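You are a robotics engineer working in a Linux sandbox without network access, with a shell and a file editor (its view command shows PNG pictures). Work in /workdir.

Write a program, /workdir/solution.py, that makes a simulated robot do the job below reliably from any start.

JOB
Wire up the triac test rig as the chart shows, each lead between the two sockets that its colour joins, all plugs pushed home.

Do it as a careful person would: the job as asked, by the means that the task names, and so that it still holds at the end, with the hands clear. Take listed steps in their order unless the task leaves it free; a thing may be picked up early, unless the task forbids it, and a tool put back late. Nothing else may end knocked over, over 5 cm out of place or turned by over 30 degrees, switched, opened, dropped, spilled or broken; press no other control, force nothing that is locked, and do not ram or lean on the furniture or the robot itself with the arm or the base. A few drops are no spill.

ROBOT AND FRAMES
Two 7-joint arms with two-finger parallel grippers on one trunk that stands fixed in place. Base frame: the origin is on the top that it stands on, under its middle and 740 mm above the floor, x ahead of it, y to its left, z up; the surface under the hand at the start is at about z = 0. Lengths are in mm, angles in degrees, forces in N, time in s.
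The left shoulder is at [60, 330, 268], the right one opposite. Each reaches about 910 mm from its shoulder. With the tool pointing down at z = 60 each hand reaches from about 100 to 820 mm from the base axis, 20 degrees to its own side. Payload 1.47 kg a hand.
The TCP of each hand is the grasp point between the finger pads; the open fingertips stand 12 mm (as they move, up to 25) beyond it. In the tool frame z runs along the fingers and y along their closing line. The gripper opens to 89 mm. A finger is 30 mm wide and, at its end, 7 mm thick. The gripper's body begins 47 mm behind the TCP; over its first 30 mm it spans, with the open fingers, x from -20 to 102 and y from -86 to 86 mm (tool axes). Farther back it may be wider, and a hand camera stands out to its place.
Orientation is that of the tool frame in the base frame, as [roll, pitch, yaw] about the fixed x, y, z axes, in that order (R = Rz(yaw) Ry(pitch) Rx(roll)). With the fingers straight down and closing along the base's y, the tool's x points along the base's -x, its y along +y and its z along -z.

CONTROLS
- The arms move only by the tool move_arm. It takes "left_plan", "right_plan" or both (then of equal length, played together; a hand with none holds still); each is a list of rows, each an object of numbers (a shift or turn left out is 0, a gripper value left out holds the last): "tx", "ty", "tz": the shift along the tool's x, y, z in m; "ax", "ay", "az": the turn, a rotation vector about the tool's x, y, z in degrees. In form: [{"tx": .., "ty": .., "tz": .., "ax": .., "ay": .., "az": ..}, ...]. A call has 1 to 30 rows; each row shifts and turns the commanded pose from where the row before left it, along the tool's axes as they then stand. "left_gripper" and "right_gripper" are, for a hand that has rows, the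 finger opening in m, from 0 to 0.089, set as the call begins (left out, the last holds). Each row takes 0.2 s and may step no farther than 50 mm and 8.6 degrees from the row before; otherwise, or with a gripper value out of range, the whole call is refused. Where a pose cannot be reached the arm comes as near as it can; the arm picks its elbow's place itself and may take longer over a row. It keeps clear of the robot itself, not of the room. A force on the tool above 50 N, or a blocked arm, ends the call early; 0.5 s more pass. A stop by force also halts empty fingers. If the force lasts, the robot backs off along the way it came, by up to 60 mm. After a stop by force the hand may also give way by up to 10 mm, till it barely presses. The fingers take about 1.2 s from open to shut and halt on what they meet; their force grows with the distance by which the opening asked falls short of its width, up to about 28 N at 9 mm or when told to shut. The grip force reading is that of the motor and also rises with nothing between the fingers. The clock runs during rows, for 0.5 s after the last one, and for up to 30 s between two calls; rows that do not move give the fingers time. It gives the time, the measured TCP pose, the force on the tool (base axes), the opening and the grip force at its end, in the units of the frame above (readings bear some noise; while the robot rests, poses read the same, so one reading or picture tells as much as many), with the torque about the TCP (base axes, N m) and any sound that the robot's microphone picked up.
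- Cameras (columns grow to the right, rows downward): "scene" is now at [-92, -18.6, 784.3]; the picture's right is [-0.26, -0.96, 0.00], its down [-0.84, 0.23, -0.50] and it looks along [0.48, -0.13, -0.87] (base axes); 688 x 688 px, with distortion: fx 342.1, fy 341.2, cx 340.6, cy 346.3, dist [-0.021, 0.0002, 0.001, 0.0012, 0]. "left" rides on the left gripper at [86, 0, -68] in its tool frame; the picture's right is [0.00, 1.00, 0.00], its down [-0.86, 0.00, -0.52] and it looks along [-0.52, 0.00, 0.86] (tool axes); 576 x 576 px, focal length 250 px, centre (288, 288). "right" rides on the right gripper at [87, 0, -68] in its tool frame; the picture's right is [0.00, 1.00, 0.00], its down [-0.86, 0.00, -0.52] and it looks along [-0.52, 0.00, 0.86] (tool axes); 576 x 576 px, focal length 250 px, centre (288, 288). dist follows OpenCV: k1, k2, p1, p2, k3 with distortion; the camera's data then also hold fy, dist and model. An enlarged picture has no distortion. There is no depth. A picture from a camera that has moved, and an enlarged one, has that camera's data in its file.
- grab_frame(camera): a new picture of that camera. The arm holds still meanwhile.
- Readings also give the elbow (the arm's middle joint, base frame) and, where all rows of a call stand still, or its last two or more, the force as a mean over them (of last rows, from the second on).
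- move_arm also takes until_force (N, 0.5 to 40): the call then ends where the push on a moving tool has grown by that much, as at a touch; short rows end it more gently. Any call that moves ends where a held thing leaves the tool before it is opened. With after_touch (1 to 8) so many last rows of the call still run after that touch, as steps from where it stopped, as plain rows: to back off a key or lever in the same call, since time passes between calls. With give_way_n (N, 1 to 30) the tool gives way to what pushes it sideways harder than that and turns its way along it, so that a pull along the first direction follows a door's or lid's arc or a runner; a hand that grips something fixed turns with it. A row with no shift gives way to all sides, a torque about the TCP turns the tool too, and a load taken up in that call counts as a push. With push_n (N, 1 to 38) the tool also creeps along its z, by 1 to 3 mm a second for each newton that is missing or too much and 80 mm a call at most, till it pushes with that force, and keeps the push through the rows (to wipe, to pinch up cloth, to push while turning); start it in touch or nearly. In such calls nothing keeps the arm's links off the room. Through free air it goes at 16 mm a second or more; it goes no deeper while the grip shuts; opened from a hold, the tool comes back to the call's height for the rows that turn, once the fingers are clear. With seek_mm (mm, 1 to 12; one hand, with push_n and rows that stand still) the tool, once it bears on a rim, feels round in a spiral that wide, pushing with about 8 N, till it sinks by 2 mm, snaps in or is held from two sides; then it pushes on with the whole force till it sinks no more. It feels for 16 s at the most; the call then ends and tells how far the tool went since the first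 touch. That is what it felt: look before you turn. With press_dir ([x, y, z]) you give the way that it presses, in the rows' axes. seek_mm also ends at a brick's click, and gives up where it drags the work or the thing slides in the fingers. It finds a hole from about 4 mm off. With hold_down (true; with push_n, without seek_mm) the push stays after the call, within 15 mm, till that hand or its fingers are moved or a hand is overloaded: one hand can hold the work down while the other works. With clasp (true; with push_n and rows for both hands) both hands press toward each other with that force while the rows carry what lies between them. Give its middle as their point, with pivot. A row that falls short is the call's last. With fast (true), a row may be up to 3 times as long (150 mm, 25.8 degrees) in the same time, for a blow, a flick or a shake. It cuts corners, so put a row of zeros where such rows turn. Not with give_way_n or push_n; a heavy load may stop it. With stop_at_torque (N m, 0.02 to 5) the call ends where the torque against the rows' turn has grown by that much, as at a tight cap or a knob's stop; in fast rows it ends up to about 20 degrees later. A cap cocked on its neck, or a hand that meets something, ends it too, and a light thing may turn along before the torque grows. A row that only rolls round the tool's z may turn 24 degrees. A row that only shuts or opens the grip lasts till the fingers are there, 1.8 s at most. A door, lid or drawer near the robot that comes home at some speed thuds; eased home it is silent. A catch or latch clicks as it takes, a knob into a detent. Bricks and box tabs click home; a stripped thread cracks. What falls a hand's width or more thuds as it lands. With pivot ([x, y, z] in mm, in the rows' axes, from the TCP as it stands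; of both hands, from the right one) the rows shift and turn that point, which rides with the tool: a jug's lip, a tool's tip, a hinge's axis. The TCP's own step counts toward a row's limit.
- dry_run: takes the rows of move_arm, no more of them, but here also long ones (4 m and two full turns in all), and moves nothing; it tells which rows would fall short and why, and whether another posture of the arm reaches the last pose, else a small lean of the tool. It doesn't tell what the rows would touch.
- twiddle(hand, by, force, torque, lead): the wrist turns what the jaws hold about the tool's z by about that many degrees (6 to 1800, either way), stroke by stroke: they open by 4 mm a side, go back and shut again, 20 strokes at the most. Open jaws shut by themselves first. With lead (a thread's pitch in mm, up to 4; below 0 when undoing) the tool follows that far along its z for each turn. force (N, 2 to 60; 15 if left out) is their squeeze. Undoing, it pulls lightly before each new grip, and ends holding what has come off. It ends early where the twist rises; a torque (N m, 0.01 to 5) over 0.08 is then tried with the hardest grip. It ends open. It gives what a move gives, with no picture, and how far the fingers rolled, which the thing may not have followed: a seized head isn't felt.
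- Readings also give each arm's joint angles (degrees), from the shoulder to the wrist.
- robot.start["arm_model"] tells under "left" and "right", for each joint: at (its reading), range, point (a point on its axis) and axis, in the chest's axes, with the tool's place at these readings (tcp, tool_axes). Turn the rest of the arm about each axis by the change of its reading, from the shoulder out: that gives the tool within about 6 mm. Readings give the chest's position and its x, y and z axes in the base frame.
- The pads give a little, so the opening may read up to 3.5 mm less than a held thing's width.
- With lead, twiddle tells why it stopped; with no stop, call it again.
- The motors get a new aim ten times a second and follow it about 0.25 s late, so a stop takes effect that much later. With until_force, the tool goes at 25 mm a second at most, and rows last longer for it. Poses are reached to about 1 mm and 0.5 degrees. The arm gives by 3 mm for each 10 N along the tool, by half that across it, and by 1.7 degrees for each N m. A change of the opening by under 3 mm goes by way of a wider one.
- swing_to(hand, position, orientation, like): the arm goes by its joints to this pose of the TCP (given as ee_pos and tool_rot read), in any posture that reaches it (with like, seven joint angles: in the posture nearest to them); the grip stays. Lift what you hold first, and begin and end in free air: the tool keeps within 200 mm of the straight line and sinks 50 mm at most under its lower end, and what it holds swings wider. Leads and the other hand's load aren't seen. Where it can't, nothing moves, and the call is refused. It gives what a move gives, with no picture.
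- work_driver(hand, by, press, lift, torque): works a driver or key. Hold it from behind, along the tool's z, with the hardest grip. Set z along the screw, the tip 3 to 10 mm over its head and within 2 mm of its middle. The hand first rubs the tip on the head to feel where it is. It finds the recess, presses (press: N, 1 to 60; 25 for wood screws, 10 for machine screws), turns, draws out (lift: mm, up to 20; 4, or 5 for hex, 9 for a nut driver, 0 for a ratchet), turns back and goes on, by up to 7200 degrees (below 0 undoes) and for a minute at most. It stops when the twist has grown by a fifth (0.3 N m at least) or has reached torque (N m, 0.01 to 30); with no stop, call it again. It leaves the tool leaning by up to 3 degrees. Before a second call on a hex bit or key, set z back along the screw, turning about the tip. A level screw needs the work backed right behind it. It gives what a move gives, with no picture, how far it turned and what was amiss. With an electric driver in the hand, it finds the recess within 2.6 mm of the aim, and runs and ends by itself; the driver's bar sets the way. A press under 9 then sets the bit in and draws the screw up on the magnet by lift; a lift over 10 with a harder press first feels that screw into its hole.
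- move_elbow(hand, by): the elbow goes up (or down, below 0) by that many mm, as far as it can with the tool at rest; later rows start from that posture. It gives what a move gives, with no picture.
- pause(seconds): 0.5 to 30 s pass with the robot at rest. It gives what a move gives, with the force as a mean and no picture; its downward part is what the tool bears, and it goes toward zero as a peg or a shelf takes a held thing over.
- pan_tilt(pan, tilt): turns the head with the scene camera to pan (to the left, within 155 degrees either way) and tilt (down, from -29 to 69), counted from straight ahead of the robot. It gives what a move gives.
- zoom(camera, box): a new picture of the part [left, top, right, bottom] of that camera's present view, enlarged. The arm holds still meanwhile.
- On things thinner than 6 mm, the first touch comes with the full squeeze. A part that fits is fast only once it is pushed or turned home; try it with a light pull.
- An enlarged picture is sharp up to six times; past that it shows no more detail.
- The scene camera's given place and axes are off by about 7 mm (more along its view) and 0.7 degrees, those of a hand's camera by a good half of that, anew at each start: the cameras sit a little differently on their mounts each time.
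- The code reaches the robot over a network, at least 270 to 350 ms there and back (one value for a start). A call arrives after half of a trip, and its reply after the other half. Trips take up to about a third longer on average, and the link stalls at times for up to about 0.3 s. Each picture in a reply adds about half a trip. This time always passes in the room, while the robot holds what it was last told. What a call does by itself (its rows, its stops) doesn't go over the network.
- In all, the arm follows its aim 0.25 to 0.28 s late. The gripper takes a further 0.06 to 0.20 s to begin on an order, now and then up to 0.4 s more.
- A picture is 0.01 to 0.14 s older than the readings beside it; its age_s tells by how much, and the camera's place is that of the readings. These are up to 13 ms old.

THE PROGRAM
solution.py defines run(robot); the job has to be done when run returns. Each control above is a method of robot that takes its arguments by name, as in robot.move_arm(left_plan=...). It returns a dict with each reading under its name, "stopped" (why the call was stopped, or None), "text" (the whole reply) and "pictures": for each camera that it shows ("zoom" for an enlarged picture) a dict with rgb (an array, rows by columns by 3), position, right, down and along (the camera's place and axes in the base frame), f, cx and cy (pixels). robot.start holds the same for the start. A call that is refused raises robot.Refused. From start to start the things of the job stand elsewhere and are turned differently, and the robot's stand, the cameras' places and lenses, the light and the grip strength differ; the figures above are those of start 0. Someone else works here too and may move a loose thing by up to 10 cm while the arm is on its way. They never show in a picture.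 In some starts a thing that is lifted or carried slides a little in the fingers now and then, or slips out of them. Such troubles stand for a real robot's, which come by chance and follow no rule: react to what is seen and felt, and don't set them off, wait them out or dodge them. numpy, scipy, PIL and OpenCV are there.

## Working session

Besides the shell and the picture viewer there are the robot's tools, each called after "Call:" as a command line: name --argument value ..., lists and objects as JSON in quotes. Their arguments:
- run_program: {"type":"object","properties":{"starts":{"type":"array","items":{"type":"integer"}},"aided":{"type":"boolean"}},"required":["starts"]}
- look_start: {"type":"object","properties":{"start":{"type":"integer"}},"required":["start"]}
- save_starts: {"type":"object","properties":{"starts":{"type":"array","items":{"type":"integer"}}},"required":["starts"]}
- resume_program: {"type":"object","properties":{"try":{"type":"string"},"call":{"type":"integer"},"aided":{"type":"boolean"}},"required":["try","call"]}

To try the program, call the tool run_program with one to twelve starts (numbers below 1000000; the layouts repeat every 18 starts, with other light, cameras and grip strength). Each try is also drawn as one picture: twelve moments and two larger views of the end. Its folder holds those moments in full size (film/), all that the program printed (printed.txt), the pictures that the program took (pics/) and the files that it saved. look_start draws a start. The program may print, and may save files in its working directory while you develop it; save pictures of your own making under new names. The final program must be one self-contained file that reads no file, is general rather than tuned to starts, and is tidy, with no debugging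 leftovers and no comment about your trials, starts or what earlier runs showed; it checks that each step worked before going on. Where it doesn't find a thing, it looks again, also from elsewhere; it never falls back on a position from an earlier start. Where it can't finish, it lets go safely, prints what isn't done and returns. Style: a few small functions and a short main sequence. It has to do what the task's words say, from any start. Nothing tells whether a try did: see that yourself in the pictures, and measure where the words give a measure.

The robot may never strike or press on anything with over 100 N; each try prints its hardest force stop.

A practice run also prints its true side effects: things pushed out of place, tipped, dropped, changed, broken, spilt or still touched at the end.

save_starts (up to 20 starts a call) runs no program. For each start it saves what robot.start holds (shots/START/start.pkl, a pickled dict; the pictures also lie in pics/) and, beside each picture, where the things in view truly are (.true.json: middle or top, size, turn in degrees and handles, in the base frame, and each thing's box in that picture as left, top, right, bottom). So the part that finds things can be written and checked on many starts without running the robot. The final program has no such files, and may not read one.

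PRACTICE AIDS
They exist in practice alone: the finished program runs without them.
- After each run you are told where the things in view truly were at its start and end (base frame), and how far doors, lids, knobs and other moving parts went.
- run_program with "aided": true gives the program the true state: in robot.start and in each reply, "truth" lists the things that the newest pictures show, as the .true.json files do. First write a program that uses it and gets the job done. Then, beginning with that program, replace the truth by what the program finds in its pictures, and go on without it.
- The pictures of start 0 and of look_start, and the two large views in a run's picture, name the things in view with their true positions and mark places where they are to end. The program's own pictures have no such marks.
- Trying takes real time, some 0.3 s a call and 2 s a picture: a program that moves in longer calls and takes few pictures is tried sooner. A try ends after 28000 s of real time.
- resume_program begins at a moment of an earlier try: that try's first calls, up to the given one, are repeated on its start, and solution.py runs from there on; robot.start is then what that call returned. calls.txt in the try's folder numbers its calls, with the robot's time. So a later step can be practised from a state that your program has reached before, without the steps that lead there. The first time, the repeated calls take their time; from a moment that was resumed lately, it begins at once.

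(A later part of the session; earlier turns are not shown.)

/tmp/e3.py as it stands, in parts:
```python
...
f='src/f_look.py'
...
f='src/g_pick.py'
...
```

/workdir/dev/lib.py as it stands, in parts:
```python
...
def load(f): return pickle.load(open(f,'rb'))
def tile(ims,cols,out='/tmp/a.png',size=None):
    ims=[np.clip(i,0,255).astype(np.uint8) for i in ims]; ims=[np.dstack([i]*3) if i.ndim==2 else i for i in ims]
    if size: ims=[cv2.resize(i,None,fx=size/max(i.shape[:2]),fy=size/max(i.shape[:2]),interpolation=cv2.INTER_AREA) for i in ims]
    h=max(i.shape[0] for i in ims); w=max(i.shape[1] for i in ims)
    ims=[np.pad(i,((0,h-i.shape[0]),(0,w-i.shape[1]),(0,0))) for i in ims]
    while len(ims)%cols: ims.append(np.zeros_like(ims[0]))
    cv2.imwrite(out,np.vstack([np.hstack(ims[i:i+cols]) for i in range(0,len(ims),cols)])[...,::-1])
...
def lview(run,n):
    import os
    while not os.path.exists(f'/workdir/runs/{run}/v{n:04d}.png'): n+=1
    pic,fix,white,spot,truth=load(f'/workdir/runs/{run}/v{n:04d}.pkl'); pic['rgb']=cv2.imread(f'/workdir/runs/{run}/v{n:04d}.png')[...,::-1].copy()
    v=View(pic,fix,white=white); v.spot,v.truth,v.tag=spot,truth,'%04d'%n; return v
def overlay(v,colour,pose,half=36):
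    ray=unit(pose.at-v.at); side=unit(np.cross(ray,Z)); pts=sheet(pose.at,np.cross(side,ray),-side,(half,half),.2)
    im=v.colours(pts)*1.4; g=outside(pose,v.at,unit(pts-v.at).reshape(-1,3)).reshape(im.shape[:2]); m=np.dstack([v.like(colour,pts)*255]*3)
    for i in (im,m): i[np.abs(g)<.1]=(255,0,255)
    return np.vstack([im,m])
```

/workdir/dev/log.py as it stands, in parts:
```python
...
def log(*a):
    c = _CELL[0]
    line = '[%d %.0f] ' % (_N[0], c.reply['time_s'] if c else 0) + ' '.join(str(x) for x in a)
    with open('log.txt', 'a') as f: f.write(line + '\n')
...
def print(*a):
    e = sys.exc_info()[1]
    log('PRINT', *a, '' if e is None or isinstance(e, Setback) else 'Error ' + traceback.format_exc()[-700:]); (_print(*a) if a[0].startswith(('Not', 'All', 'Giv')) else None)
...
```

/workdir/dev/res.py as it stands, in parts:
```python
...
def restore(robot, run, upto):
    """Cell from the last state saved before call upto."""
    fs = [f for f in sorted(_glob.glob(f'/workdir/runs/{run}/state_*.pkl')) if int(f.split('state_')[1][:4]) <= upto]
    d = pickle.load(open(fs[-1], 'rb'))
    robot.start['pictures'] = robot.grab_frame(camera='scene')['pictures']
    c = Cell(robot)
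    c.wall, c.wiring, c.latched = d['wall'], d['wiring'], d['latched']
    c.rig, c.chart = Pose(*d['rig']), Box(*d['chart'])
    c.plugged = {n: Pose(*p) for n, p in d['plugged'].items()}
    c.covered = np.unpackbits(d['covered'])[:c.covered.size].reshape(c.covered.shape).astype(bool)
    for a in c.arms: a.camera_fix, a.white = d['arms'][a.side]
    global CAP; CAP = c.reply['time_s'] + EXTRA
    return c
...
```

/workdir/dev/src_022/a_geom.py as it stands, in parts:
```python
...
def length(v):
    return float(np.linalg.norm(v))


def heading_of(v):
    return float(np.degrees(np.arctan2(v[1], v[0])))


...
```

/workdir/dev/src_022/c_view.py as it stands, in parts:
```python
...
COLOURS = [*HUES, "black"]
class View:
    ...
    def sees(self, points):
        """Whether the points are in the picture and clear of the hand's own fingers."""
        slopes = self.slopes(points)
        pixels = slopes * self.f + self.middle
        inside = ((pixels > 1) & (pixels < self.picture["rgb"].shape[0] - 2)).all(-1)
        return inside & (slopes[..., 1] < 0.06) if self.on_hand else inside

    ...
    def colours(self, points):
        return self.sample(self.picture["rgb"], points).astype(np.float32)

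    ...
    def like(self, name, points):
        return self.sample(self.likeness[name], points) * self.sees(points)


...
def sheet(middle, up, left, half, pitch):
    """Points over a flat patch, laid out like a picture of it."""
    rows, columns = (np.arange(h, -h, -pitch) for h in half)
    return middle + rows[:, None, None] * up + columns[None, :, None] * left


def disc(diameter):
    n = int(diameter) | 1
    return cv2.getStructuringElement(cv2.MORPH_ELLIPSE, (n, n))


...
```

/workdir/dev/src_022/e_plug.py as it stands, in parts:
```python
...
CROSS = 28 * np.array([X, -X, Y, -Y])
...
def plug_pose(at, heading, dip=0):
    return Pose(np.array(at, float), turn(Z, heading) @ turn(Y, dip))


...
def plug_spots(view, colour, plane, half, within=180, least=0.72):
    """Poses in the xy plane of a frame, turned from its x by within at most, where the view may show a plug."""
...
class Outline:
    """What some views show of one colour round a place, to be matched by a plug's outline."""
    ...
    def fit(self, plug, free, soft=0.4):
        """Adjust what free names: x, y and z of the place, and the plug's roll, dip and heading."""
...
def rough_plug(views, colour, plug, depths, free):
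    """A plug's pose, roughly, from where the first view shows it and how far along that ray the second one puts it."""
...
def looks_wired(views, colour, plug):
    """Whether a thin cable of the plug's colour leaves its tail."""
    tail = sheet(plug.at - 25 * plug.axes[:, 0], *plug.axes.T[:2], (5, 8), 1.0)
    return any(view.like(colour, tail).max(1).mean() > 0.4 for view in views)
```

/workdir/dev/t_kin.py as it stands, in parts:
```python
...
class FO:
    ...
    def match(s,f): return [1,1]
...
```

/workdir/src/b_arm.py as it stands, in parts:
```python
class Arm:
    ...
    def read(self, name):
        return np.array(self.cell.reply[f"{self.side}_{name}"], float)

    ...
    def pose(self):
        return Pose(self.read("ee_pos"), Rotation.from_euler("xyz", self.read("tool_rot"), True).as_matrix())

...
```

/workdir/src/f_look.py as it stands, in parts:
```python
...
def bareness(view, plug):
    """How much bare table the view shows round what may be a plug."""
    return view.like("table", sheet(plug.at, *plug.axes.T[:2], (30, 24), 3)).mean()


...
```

```bash
cd /workdir; cat > /tmp/p1.py <<'EOF'
exec(open('/workdir/dev/lib.py').read())
CASES=[('026_start76',344,347,'green'),('026_start78',None,None,'purple'),('026_start87',271,274,'blue'),('026_start88',259,262,'blue'),('026_start88',1369,1372,'blue')]
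import re
def pairs(run,col,near,lim=4):
    L=open(f'/workdir/runs/{run}/log.txt').read(); out=[]
    for m in re.finditer(r"settle none %s \[([^\]]*)\] h\d+ \['(\d+)', '(\d+)'\]"%col,L):
        p=np.array(m.group(1).split(),float); k=(int(m.group(2)),int(m.group(3)))
        if length(p[:2]-near)<20 and k not in out: out.append(k)
    return out[:lim]
CASES=[(r,a,b,c) for r,c,n in (('026_start76','green',(259,-11)),('026_start78','purple',(390,-288)),('026_start87','blue',(388,0)),('026_start88','blue',(368,111))) for a,b in pairs(r,c,n,3)]
def truths(vs,col):
    T={}
    for v in vs:
        for t in v.truth or []:
            if t['name']==col+' plug': T[tuple(t['centre'])]=t
    return list(T.values())
if __name__=='__main__':
  ims=[]
  for run,a,b,col in CASES:
    vs=[lview(run,a),lview(run,b)]; T=truths(vs,col)
    print(run,a,b,[(np.round(t['centre']).tolist(),round((t['yaw']+270)%360),t['tilt']) for t in T])
    for hint in plug_spots(vs[0],col,plug_pose([*vs[0].spot[:2],6],0),250):
        if not T or min(length(hint.at-t['centre']) for t in T)>25 or not vs[1].sees(hint.at+CROSS).all(): continue
        p=rough_plug(vs,col,hint,range(0,-95,-3),'xyzh'); o=Outline(vs,col,p); f=o.fit(p,'xyzdh'); fl=o.fit(plug_pose([*f.pose.at[:2],6],heading_of(f.pose.axes[:,0])),'xyh')
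        def e(p): t=min(T,key=lambda t:length(p.at+4*p.axes[:,0]-t['centre'])); return (p.at+4*p.axes[:,0]-t['centre'])@p.axes, round((heading_of(p.axes[:,0])-t['yaw']-270+180)%360-180)
        print('   hint',*e(hint),' fit',*e(f.pose),'c%.0f s%.1f'%(f.cost,f.spread),np.round(o.match(f),2).tolist(),' flat',*e(fl.pose),'c%.0f s%.1f'%(fl.cost,fl.spread),np.round(o.match(fl),2).tolist())
        ims.append(overlay(vs[0],col,fl.pose))
  tile(ims,9,size=350)
EOF
python /tmp/p1.py
```

```text
026_start76 344 347 [([254.0, -12.0, 6.0], 337, 90), ([265.0, -18.0, 6.0], 244, 90)]
   hint [ 0.8 -2.2  0. ] 32  fit [1.1 6.  1.7] -75 c786 s2.7 [0.54, 0.67]  flat [-3.4 -5.3  0. ] 19 c784 s2.9 [0.58, 0.67]
026_start76 350 353 [([254.0, -12.0, 6.0], 337, 90), ([265.0, -18.0, 6.0], 244, 90)]
   hint [-1.6 -0.9  0. ] 32  fit [-3.7 -4.8 -0.5] 21 c770 s2.8 [0.59, 0.68]  flat [-3.6 -4.9  0. ] 21 c772 s2.7 [0.59, 0.67]
026_start76 410 413 [([254.0, -12.0, 6.0], 337, 90), ([265.0, -18.0, 6.0], 244, 90)]
   hint [ 2.3 -1.1  0. ] -85  fit [-0.8  1.3  7. ] -79 c736 s2.8 [0.66, 0.64]  flat [0.2 4.2 0. ] -80 c777 s2.6 [0.62, 0.61]
   hint [1.5 1.3 0. ] 8  fit [-0.4  0.7  6.4] -102 c703 s3.2 [0.69, 0.64]  flat [-1.6  3.8  0. ] -94 c711 s3.1 [0.65, 0.62]
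026_start78 625 628 []
026_start78 632 635 []
026_start78 681 684 [([390.0, -276.0, 6.0], 275, 90)]
   hint [ 1.9 18.2  0. ] -119  fit [ 2.2 17.9  5.2] -117 c713 s1.8 [0.7, 0.69]  flat [ 0.7 16.5  0. ] -119 c752 s1.7 [0.67, 0.71]
   hint [-1.2 -1.   0. ] -155  fit [-1.5  0.9 -3. ] -154 c789 s2.3 [0.62, 0.63]  flat [-2.   1.9  0. ] -152 c805 s2.2 [0.6, 0.63]
   hint [17.9  0.7  0. ] 13  fit [14.8  1.4 -5.6] 8 c697 s2.6 [0.66, 0.65]  flat [17.   0.6  0. ] 10 c772 s2.0 [0.61, 0.67]
026_start87 265 268 [([393.0, -9.0, 10.0], 205, 90), ([398.0, 10.0, 12.0], 267, 78)]
   hint [ 1.  -0.1 -4. ] 143  fit [-3.4  6.2  2.9] 160 c778 s2.0 [0.52, 0.68]  flat [-0.4  5.7 -4. ] 163 c819 s2.4 [0.49, 0.63]
   hint [ 6.1 -1.5 -6. ] 117  fit [-2.  -1.4 -1.8] 123 c795 s2.5 [0.61, 0.62]  flat [-0.5 -2.9 -6. ] 124 c817 s2.4 [0.57, 0.64]
026_start87 271 274 [([393.0, -9.0, 10.0], 205, 90), ([398.0, 10.0, 12.0], 267, 78)]
   hint [ 0.6 -0.7 -4. ] 143  fit [-3.3  6.4  3.2] 160 c783 s2.1 [0.57, 0.67]  flat [-1.1  6.1 -4. ] 163 c837 s2.7 [0.54, 0.6]
   hint [ 3.3  0.9 -6. ] 117  fit [-2.6 -1.4 -1.1] 120 c744 s2.8 [0.65, 0.64]  flat [-1.5 -2.4 -6. ] 124 c825 s2.7 [0.57, 0.63]
026_start87 346 349 [([393.0, -9.0, 10.0], 205, 90), ([398.0, 10.0, 12.0], 267, 78)]
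   hint [ 1.3  0.5 -4. ] 143  fit [-3.5  6.   3.3] 159 c785 s2.0 [0.56, 0.68]  flat [-1.1  5.8 -4. ] 162 c839 s2.5 [0.51, 0.59]
   hint [ 4.  0. -6.] 117  fit [-2.5 -1.4 -1.2] 120 c773 s2.7 [0.62, 0.64]  flat [-1.2 -2.4 -6. ] 124 c817 s2.6 [0.57, 0.66]
026_start88 253 256 [([358.0, 107.0, 7.0], 324, 82), ([377.0, 103.0, 12.0], 227, 99)]
   hint [ 0.4 -1.9 -1. ] -96  fit [-3.1 -1.4  8.4] -96 c698 s3.5 [0.66, 0.64]  flat [-2.5 -0.  -1. ] -94 c1065 s1.2 [0.62, 0.59]
   hint [ 1.2  2.2 -6. ] 25  fit [ -3.1 -11.6   6.1] 20 c721 s3.2 [0.55, 0.7]  flat [-3.2 -7.3 -6. ] 18 c779 s3.4 [0.52, 0.62]
026_start88 259 262 [([358.0, 107.0, 7.0], 324, 82), ([377.0, 103.0, 12.0], 227, 99)]
   hint [ 3.7  1.  -6. ] 25  fit [-1.8 -1.1 -5.4] 27 c959 s1.7 [0.48, 0.54]  flat [-3.1 -2.7 -6. ] 27 c711 s3.0 [0.55, 0.66]
   hint [ 1.1 -2.  -1. ] -96  fit [-2.5 -0.9  1.1] -90 c999 s1.3 [0.7, 0.57]  flat [-1.4 -0.4 -1. ] -93 c1049 s0.9 [0.69, 0.67]
026_start88 285 288 [([358.0, 107.0, 7.0], 324, 82), ([377.0, 103.0, 12.0], 227, 99)]
   hint [-0.9  3.5 -6. ] 37  fit [-1.9 -5.  31.5] -87 c711 s2.7 [0.67, 0.52]  flat [-4.2  6.3 -1. ] -69 c1775 s0.0 [0.01, 0.07]
   hint [-0.9  0.3 -1. ] -96  fit [  3.3 -13.   30.2] -99 c651 s3.6 [0.63, 0.7]  flat [-0.9  0.4 -1. ] -83 c1474 s0.1 [0.33, 0.31]
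   hint [18.9 18.8 -6. ] 169  fit [ 3.7 12.6 22.2] 52 c666 s3.3 [0.66, 0.67]  flat [ 3.6 14.3 -6. ] 147 c1086 s1.6 [0.49, 0.49]
```

View /tmp/a.png

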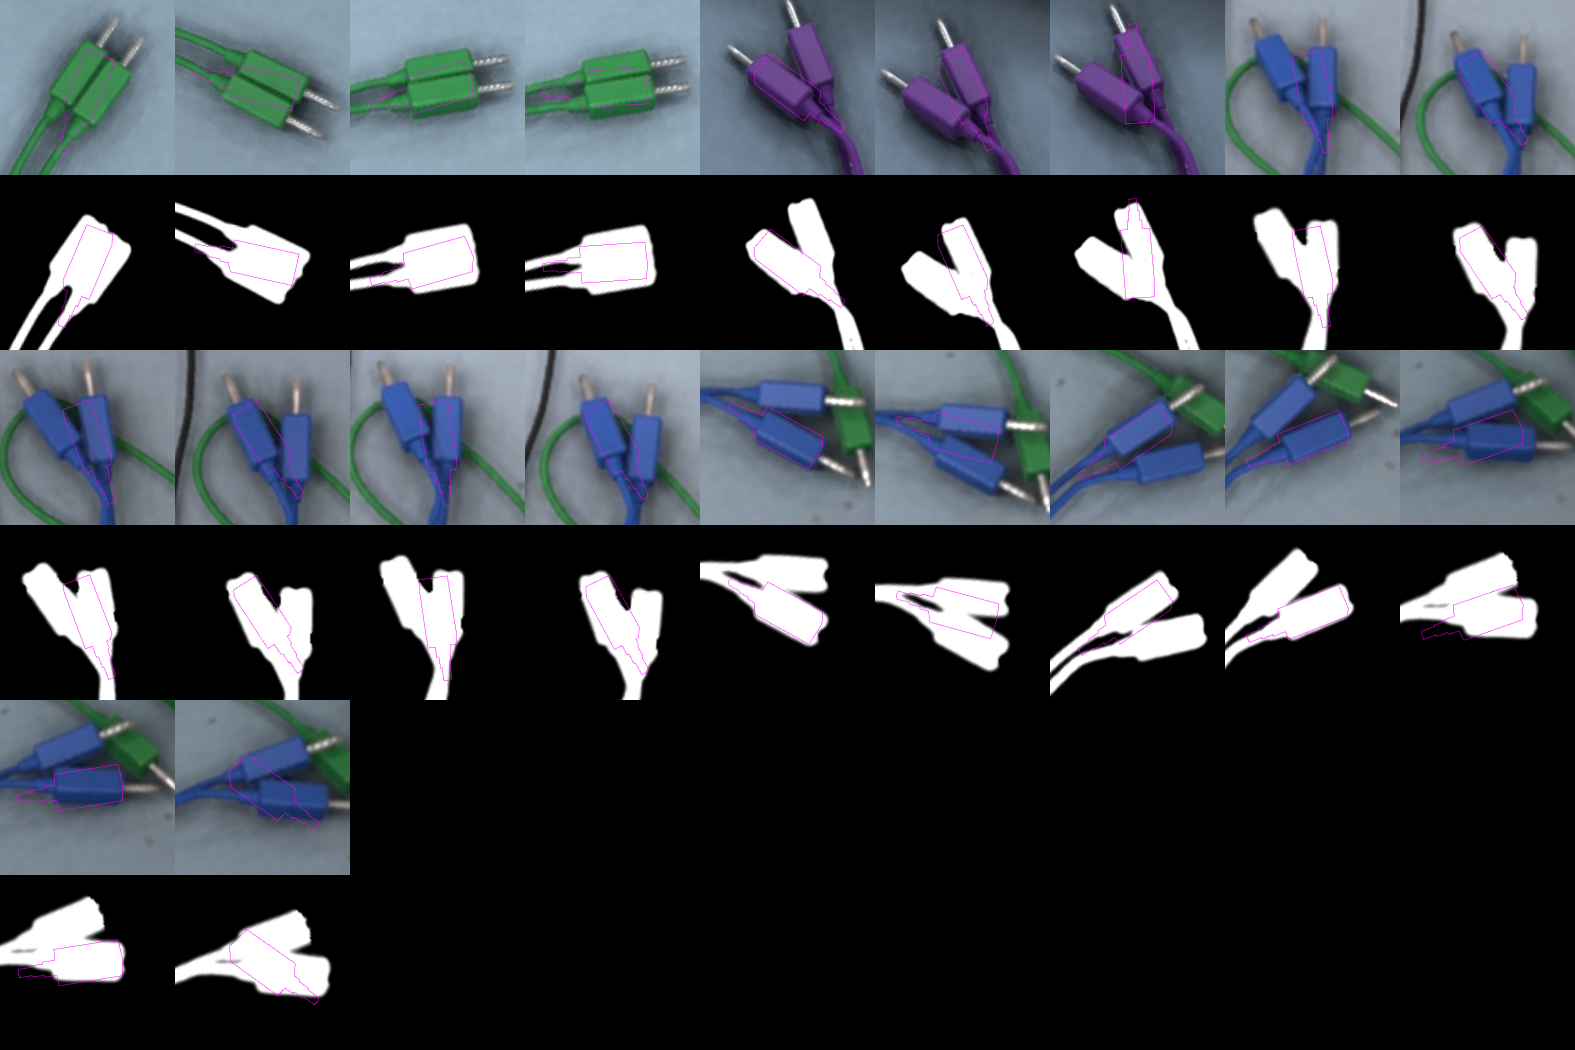

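```bash
cd /workdir; cat > /tmp/p2.py <<'EOF'
exec(open('/workdir/dev/lib.py').read())
import re
rows=[]; ims=[]
for run,lo,hi in (('026_start76',340,455),('026_start78',620,690),('026_start87',255,335),('026_start88',248,340)):
    L=open(f'/workdir/runs/{run}/log.txt').read()
    ns=[int(n) for n in re.findall(r'\[(\d+) \d+\]   glance',L) if lo<=int(n)<=hi]
    d=load([f for f in sorted(glob.glob(f'/workdir/runs/{run}/state_*.pkl')) if int(f.split('state_')[1][:4])<=lo][-1])
    cols=[c for c in COLOURS if d['wiring'][c][0] not in d['plugged']]
    T={}
    for f in sorted(glob.glob(f'/workdir/runs/{run}/v0*.pkl')):
        if lo<=int(f[-8:-4])<=hi:
            for t in load(f)[4] or []:
                if t['name'].endswith('plug'): T[t['name'],tuple(np.round(t['centre']))]=np.array(t['centre'])
    for n in ns:
        v=lview(run,n+1)
        for col in COLOURS:
            for h in plug_spots(v,col,plug_pose([*v.spot[:2],6],0),250):
                m=bareness(v,h)*looks_wired([v],col,h)
                if m<0.25: continue
                dist=min([length((h.at-p)[:2]) for (nm,_),p in T.items() if nm==col+' plug']+[999])
                pieces,_=ndimage.label(v.like(col,sheet(h.at,X,Y,(200,200),1.0))>0.25,np.ones((3,3))); P=(pieces==pieces[200,200]).astype(np.uint8)
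                thick=cv2.morphologyEx(P,cv2.MORPH_OPEN,disc(9)).sum()
                rows.append((dist>25,run[-2:],v.tag,col,col in cols,h.at[:2].round().tolist(),'merit %.2f area %d thick %d dist %.0f'%(m,P.sum(),thick,dist)))
                if dist>25 and P.sum()>900 and col in cols and m>.35: ims.append(cv2.putText(np.ascontiguousarray(v.colours(sheet(h.at,X,Y,(80,80),.8))),'%s %.2f'%(col,m),(4,14),0,.5,(255,0,0),1))
print(len(rows))
for r in sorted(rows):
    if r[4] and (r[0] or r[3]=={'76':'green','78':'purple','87':'blue','88':'blue'}[r[1]]): print(*r[1:4],*r[5:])
tile(ims,8)
EOF
python /tmp/p2.py
```

```text
300
76 0344 green [262.0, -15.0] merit 0.62 area 1895 thick 892 dist 4
76 0350 green [264.0, -13.0] merit 0.61 area 1897 thick 866 dist 6
76 0392 green [265.0, -9.0] merit 0.32 area 622 thick 566 dist 9
76 0410 green [254.0, -10.0] merit 0.55 area 1844 thick 1269 dist 2
76 0410 green [267.0, -16.0] merit 0.58 area 1858 thick 1302 dist 3
78 0625 purple [386.0, -292.0] merit 0.57 area 1697 thick 1096 dist 17
78 0625 purple [394.0, -280.0] merit 0.53 area 1697 thick 1096 dist 6
78 0632 purple [384.0, -294.0] merit 0.63 area 2128 thick 1023 dist 19
78 0632 purple [392.0, -282.0] merit 0.58 area 2128 thick 1023 dist 6
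78 0632 purple [396.0, -291.0] merit 0.58 area 2128 thick 1023 dist 16
78 0639 purple [384.0, -293.0] merit 0.64 area 2022 thick 1083 dist 18
78 0639 purple [392.0, -280.0] merit 0.60 area 2023 thick 1101 dist 4
78 0662 purple [382.0, -292.0] merit 0.26 area 856 thick 712 dist 18
78 0662 purple [392.0, -279.0] merit 0.55 area 847 thick 699 dist 4
78 0681 purple [384.0, -294.0] merit 0.63 area 2057 thick 1048 dist 18
78 0681 purple [384.0, -294.0] merit 0.63 area 2057 thick 1048 dist 18
78 0681 purple [394.0, -280.0] merit 0.59 area 2051 thick 1054 dist 5
78 0681 purple [394.0, -280.0] merit 0.59 area 2051 thick 1054 dist 5
78 0681 purple [395.0, -289.0] merit 0.58 area 2069 thick 1056 dist 14
78 0681 purple [395.0, -289.0] merit 0.58 area 2069 thick 1056 dist 14
78 0687 purple [384.0, -294.0] merit 0.63 area 2104 thick 1116 dist 19
78 0687 purple [393.0, -280.0] merit 0.60 area 2099 thick 1102 dist 5
78 0687 purple [396.0, -291.0] merit 0.58 area 2104 thick 1116 dist 16
78 0693 purple [384.0, -293.0] merit 0.59 area 1655 thick 1078 dist 18
78 0693 purple [395.0, -281.0] merit 0.54 area 1644 thick 1056 dist 7
87 0265 blue [390.0, -9.0] merit 0.59 area 2144 thick 1920 dist 3
87 0265 blue [400.0, 9.0] merit 0.59 area 2152 thick 1932 dist 3
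87 0271 blue [390.0, -9.0] merit 0.59 area 1948 thick 997 dist 4
87 0271 blue [397.0, 10.0] merit 0.56 area 1941 thick 995 dist 1
87 0294 blue [390.0, -11.0] merit 0.36 area 1002 thick 818 dist 4
88 0253 blue [359.0, 111.0] merit 0.44 area 2465 thick 1763 dist 4
88 0253 blue [380.0, 105.0] merit 0.41 area 2465 thick 1763 dist 4
88 0259 blue [358.0, 110.0] merit 0.49 area 2364 thick 1106 dist 4
88 0259 blue [378.0, 103.0] merit 0.44 area 2356 thick 1118 dist 1
88 0265 blue [358.0, 110.0] merit 0.46 area 2421 thick 1175 dist 3
88 0265 blue [379.0, 102.0] merit 0.39 area 2423 thick 1167 dist 2
88 0282 blue [360.0, 113.0] merit 0.34 area 852 thick 708 dist 6
88 0285 blue [362.0, 110.0] merit 0.38 area 2554 thick 1815 dist 5
88 0285 blue [378.0, 127.0] merit 0.55 area 2558 thick 1808 dist 24
88 0285 blue [381.0, 108.0] merit 0.37 area 2553 thick 1788 dist 6
88 0291 blue [358.0, 109.0] merit 0.47 area 2266 thick 939 dist 2
88 0291 blue [378.0, 104.0] merit 0.45 area 2262 thick 949 dist 2
88 0300 blue [358.0, 108.0] merit 0.35 area 2290 thick 1011 dist 0
88 0300 blue [378.0, 102.0] merit 0.31 area 2281 thick 1002 dist 2
76 0350 green [295.0, 85.0] merit 0.79 area 1912 thick 860 dist 105
76 0350 green [418.0, 211.0] merit 0.28 area 384 thick 273 dist 275
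76 0350 green [420.0, 200.0] merit 0.33 area 381 thick 264 dist 268
76 0356 green [434.0, 200.0] merit 0.44 area 15203 thick 14216 dist 276
76 0356 green [454.0, 198.0] merit 0.32 area 15577 thick 14505 dist 287
76 0356 green [456.0, 356.0] merit 0.35 area 15203 thick 14216 dist 420
76 0356 green [494.0, 202.0] merit 0.27 area 15224 thick 14243 dist 318
76 0356 green [524.0, 200.0] merit 0.39 area 15203 thick 14216 dist 339
76 0356 green [524.0, 354.0] merit 0.50 area 15224 thick 14243 dist 454
76 0362 black [542.0, 566.0] merit 0.35 area 2354 thick 2091 dist 488
76 0362 black [557.0, 566.0] merit 0.27 area 2354 thick 2091 dist 497
76 0362 green [527.0, 200.0] merit 0.47 area 12891 thick 11114 dist 341
76 0362 green [527.0, 300.0] merit 0.30 area 12406 thick 11090 dist 412
76 0362 green [527.0, 354.0] merit 0.50 area 12406 thick 11090 dist 455
76 0368 green [432.0, 199.0] merit 0.45 area 7207 thick 6331 dist 274
76 0368 green [526.0, 199.0] merit 0.45 area 7289 thick 6311 dist 340
76 0374 green [424.0, 206.0] merit 0.43 area 14467 thick 13355 dist 275
76 0374 green [456.0, 196.0] merit 0.34 area 14288 thick 13212 dist 286
76 0374 green [494.0, 352.0] merit 0.31 area 14288 thick 13212 dist 435
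76 0374 green [524.0, 198.0] merit 0.44 area 14288 thick 13212 dist 338
76 0374 green [524.0, 299.0] merit 0.29 area 14532 thick 13475 dist 410
76 0374 green [524.0, 353.0] merit 0.50 area 14532 thick 13475 dist 453
76 0381 black [425.0, -317.0] merit 0.35 area 3823 thick 3042 dist 488
76 0381 purple [178.0, -441.0] merit 0.79 area 2093 thick 797 dist 999
76 0381 purple [194.0, -476.0] merit 0.79 area 2085 thick 794 dist 999
76 0388 black [307.0, -298.0] merit 0.61 area 1552 thick 1214 dist 442
76 0388 black [316.0, -291.0] merit 0.39 area 1560 thick 1193 dist 436
76 0388 black [322.0, -304.0] merit 0.40 area 1552 thick 1214 dist 450
76 0388 purple [180.0, -441.0] merit 0.79 area 2161 thick 828 dist 999
76 0388 purple [194.0, -476.0] merit 0.78 area 2162 thick 824 dist 999
76 0395 green [284.0, 56.0] merit 0.57 area 842 thick 157 dist 75
76 0395 green [297.0, 82.0] merit 0.78 area 850 thick 177 dist 103
76 0395 green [416.0, 204.0] merit 0.43 area 1265 thick 0 dist 268
76 0395 green [416.0, 277.0] merit 0.40 area 1267 thick 0 dist 331
76 0395 green [418.0, 242.0] merit 0.39 area 1265 thick 0 dist 302
76 0395 green [418.0, 298.0] merit 0.40 area 1267 thick 0 dist 351
76 0401 green [526.0, 194.0] merit 0.47 area 5602 thick 4834 dist 336
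76 0401 green [527.0, 254.0] merit 0.30 area 5609 thick 4864 dist 378
76 0410 green [262.0, 281.0] merit 0.65 area 906 thick 789 dist 293
76 0410 green [279.0, 44.0] merit 0.72 area 1858 thick 1302 dist 61
76 0410 green [292.0, 72.0] merit 0.52 area 1840 thick 1261 dist 93
76 0422 green [422.0, 348.0] merit 0.50 area 10633 thick 10156 dist 397
76 0422 green [432.0, 200.0] merit 0.51 area 10648 thick 10162 dist 274
76 0429 black [359.0, 420.0] merit 0.41 area 156971 thick 155635 dist 267
76 0429 black [359.0, 420.0] merit 0.41 area 156971 thick 155635 dist 267
76 0429 black [416.0, 420.0] merit 0.47 area 156566 thick 155089 dist 295
76 0429 black [416.0, 420.0] merit 0.47 area 156566 thick 155089 dist 295
76 0429 green [497.0, 200.0] merit 0.34 area 13300 thick 11586 dist 319
76 0429 green [497.0, 200.0] merit 0.34 area 13300 thick 11586 dist 319
76 0429 green [526.0, 199.0] merit 0.46 area 12973 thick 11484 dist 339
76 0429 green [526.0, 199.0] merit 0.46 area 12973 thick 11484 dist 339
76 0429 green [526.0, 253.0] merit 0.26 area 12973 thick 11484 dist 376
76 0429 green [526.0, 253.0] merit 0.26 area 12973 thick 11484 dist 376
76 0429 green [526.0, 354.0] merit 0.49 area 13389 thick 11538 dist 454
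76 0429 green [526.0, 354.0] merit 0.49 area 13389 thick 11538 dist 454
76 0435 green [423.0, 204.0] merit 0.44 area 9848 thick 9394 dist 273
76 0435 green [423.0, 350.0] merit 0.53 area 9847 thick 9380 dist 400
78 0632 purple [427.0, -333.0] merit 0.78 area 157601 thick 156975 dist 68
78 0639 purple [426.0, -335.0] merit 0.81 area 2022 thick 1083 dist 69
78 0639 purple [436.0, -348.0] merit 0.79 area 2027 thick 1087 dist 86
78 0639 purple [472.0, -400.0] merit 0.83 area 157308 thick 157162 dist 148
78 0681 purple [426.0, -332.0] merit 0.79 area 2057 thick 1048 dist 67
78 0681 purple [426.0, -332.0] merit 0.79 area 2057 thick 1048 dist 67
78 0687 purple [426.0, -332.0] merit 0.79 area 2099 thick 1102 dist 66
87 0259 black [281.0, -139.0] merit 0.68 area 2629 thick 2234 dist 192
87 0259 blue [266.0, 5.0] merit 0.88 area 1025 thick 552 dist 128
87 0259 blue [298.0, 7.0] merit 0.79 area 1023 thick 520 dist 97
87 0259 blue [322.0, 4.0] merit 0.73 area 1023 thick 520 dist 73
87 0259 blue [358.0, -4.0] merit 0.50 area 1032 thick 554 dist 36
87 0259 green [368.0, 154.0] merit 0.42 area 1189 thick 1137 dist 241
87 0259 green [370.0, 196.0] merit 0.39 area 1147 thick 1085 dist 280
87 0259 green [370.0, 217.0] merit 0.39 area 1147 thick 1085 dist 299
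87 0265 blue [260.0, 8.0] merit 0.86 area 2149 thick 1957 dist 135
87 0265 blue [284.0, 8.0] merit 0.80 area 2149 thick 1957 dist 111
87 0265 blue [302.0, 6.0] merit 0.76 area 2152 thick 1932 dist 93
87 0265 blue [318.0, 5.0] merit 0.74 area 2147 thick 1942 dist 76
87 0265 blue [339.0, 0.0] merit 0.72 area 2144 thick 1920 dist 55
87 0265 green [374.0, 155.0] merit 0.43 area 6230 thick 5928 dist 244
87 0265 green [376.0, 195.0] merit 0.26 area 6259 thick 5945 dist 282
87 0271 black [469.0, -152.0] merit 0.50 area 3523 thick 3176 dist 252
87 0271 blue [254.0, 7.0] merit 0.68 area 1950 thick 1009 dist 139
87 0271 blue [292.0, 7.0] merit 0.83 area 1941 thick 995 dist 102
87 0271 blue [332.0, 3.0] merit 0.75 area 1948 thick 997 dist 62
87 0271 green [475.0, 145.0] merit 0.47 area 4622 thick 4289 dist 298
87 0271 green [476.0, 205.0] merit 0.30 area 4606 thick 4216 dist 344
87 0278 black [270.0, -368.0] merit 0.65 area 4576 thick 4415 dist 421
87 0278 black [436.0, -378.0] merit 0.31 area 4585 thick 4426 dist 445
87 0281 black [445.0, -382.0] merit 0.64 area 1713 thick 937 dist 450
87 0284 black [270.0, -369.0] merit 0.66 area 2790 thick 2352 dist 422
87 0284 black [332.0, -372.0] merit 0.31 area 2790 thick 2352 dist 422
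87 0291 green [374.0, 156.0] merit 0.48 area 7744 thick 7512 dist 245
87 0291 green [374.0, 301.0] merit 0.52 area 7740 thick 7504 dist 380
87 0297 green [474.0, 300.0] merit 0.36 area 4164 thick 3518 dist 419
87 0300 black [9.0, 8.0] merit 0.29 area 490 thick 243 dist 311
87 0300 blue [264.0, 2.0] merit 0.84 area 159567 thick 159406 dist 129
87 0300 green [213.0, 233.0] merit 0.69 area 741 thick 512 dist 299
87 0300 green [218.0, 245.0] merit 0.69 area 732 thick 496 dist 310
87 0300 green [274.0, 233.0] merit 0.61 area 872 thick 752 dist 295
87 0300 green [278.0, 245.0] merit 0.58 area 872 thick 752 dist 307
87 0312 green [276.0, 226.0] merit 0.63 area 145526 thick 144333 dist 289
87 0312 green [276.0, 238.0] merit 0.76 area 145427 thick 144188 dist 301
87 0312 green [450.0, 310.0] merit 0.35 area 13961 thick 13577 dist 417
88 0253 blue [389.0, 152.0] merit 0.77 area 2460 thick 1664 dist 50
88 0253 blue [389.0, 165.0] merit 0.84 area 2465 thick 1763 dist 63
88 0253 blue [407.0, 225.0] merit 0.77 area 2465 thick 1763 dist 126
88 0253 blue [414.0, 254.0] merit 0.73 area 157534 thick 157419 dist 155
88 0253 green [422.0, 304.0] merit 0.35 area 1640 thick 1617 dist 229
88 0259 blue [404.0, 238.0] merit 0.81 area 156783 thick 156366 dist 138
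88 0259 blue [406.0, 253.0] merit 0.86 area 2362 thick 1109 dist 153
88 0259 green [434.0, 296.0] merit 0.46 area 8710 thick 8095 dist 225
88 0259 green [495.0, 300.0] merit 0.31 area 8680 thick 8005 dist 254
88 0259 green [522.0, 295.0] merit 0.33 area 8625 thick 7975 dist 266
88 0265 blue [403.0, 232.0] merit 0.80 area 156456 thick 155940 dist 131
88 0265 blue [404.0, 244.0] merit 0.85 area 2430 thick 1204 dist 143
88 0265 green [322.0, 395.0] merit 0.57 area 539 thick 152 dist 315
88 0265 green [325.0, 383.0] merit 0.76 area 144850 thick 143344 dist 302
88 0265 green [432.0, 298.0] merit 0.50 area 14990 thick 14138 dist 225
88 0265 green [454.0, 296.0] merit 0.34 area 14982 thick 14166 dist 232
88 0265 green [523.0, 298.0] merit 0.44 area 14981 thick 14176 dist 268
88 0265 green [523.0, 454.0] merit 0.47 area 14981 thick 14176 dist 404
88 0272 black [298.0, -220.0] merit 0.71 area 3275 thick 2670 dist 379
88 0272 black [422.0, -220.0] merit 0.41 area 3254 thick 2633 dist 417
88 0272 purple [173.0, -412.0] merit 0.79 area 2056 thick 811 dist 999
88 0272 purple [173.0, -372.0] merit 0.80 area 2056 thick 811 dist 999
88 0275 black [376.0, -220.0] merit 0.46 area 3272 thick 3155 dist 399
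88 0275 black [412.0, -218.0] merit 0.44 area 3254 thick 3142 dist 411
88 0275 black [478.0, -218.0] merit 0.56 area 3254 thick 3142 dist 443
88 0275 black [481.0, -204.0] merit 0.36 area 3272 thick 3155 dist 433
88 0278 purple [174.0, -411.0] merit 0.78 area 2059 thick 803 dist 999
88 0278 purple [174.0, -372.0] merit 0.79 area 2059 thick 803 dist 999
88 0285 blue [400.0, 194.0] merit 0.70 area 2554 thick 1815 dist 94
88 0285 green [267.0, 396.0] merit 0.73 area 599 thick 354 dist 327
88 0285 green [326.0, 384.0] merit 0.69 area 747 thick 513 dist 303
88 0285 green [326.0, 394.0] merit 0.69 area 748 thick 519 dist 313
88 0291 green [502.0, 293.0] merit 0.40 area 5392 thick 4961 dist 252
88 0291 green [524.0, 296.0] merit 0.45 area 5401 thick 4886 dist 268
88 0291 green [526.0, 356.0] merit 0.27 area 5392 thick 4961 dist 318
88 0300 green [390.0, 85.0] merit 0.34 area 972 thick 0 dist 28
88 0300 green [498.0, 301.0] merit 0.31 area 8113 thick 6811 dist 257
88 0300 green [524.0, 298.0] merit 0.44 area 8113 thick 6811 dist 270
88 0300 green [526.0, 400.0] merit 0.29 area 8171 thick 6826 dist 357
88 0306 black [6.0, 8.0] merit 0.32 area 419 thick 163 dist 274
88 0306 black [288.0, -120.0] merit 0.32 area 2720 thick 2333 dist 279
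88 0306 black [290.0, -1.0] merit 0.53 area 2710 thick 2327 dist 164
88 0315 black [325.0, 520.0] merit 0.48 area 157329 thick 156934 dist 347
88 0315 black [336.0, 266.0] merit 0.92 area 608 thick 0 dist 147
88 0315 blue [397.0, 184.0] merit 0.58 area 868 thick 405 dist 84
88 0315 blue [403.0, 201.0] merit 0.78 area 869 thick 421 dist 101
88 0315 blue [410.0, 237.0] merit 0.81 area 158515 thick 158461 dist 138
88 0315 green [424.0, 304.0] merit 0.49 area 10423 thick 10130 dist 230
88 0315 green [424.0, 452.0] merit 0.53 area 10423 thick 10130 dist 374
88 0315 green [454.0, 298.0] merit 0.35 area 10423 thick 10130 dist 234
88 0315 green [454.0, 458.0] merit 0.39 area 10423 thick 10130 dist 386
88 0321 black [365.0, 520.0] merit 0.41 area 1098 thick 586 dist 361
88 0321 black [418.0, 520.0] merit 0.51 area 156790 thick 155535 dist 387
88 0321 green [497.0, 302.0] merit 0.33 area 12862 thick 11373 dist 257
88 0321 green [497.0, 452.0] merit 0.29 area 12862 thick 11373 dist 393
88 0321 green [524.0, 354.0] merit 0.25 area 12917 thick 11420 dist 316
88 0321 green [526.0, 300.0] merit 0.44 area 13188 thick 11698 dist 272
88 0321 green [526.0, 454.0] merit 0.49 area 13188 thick 11698 dist 405
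```

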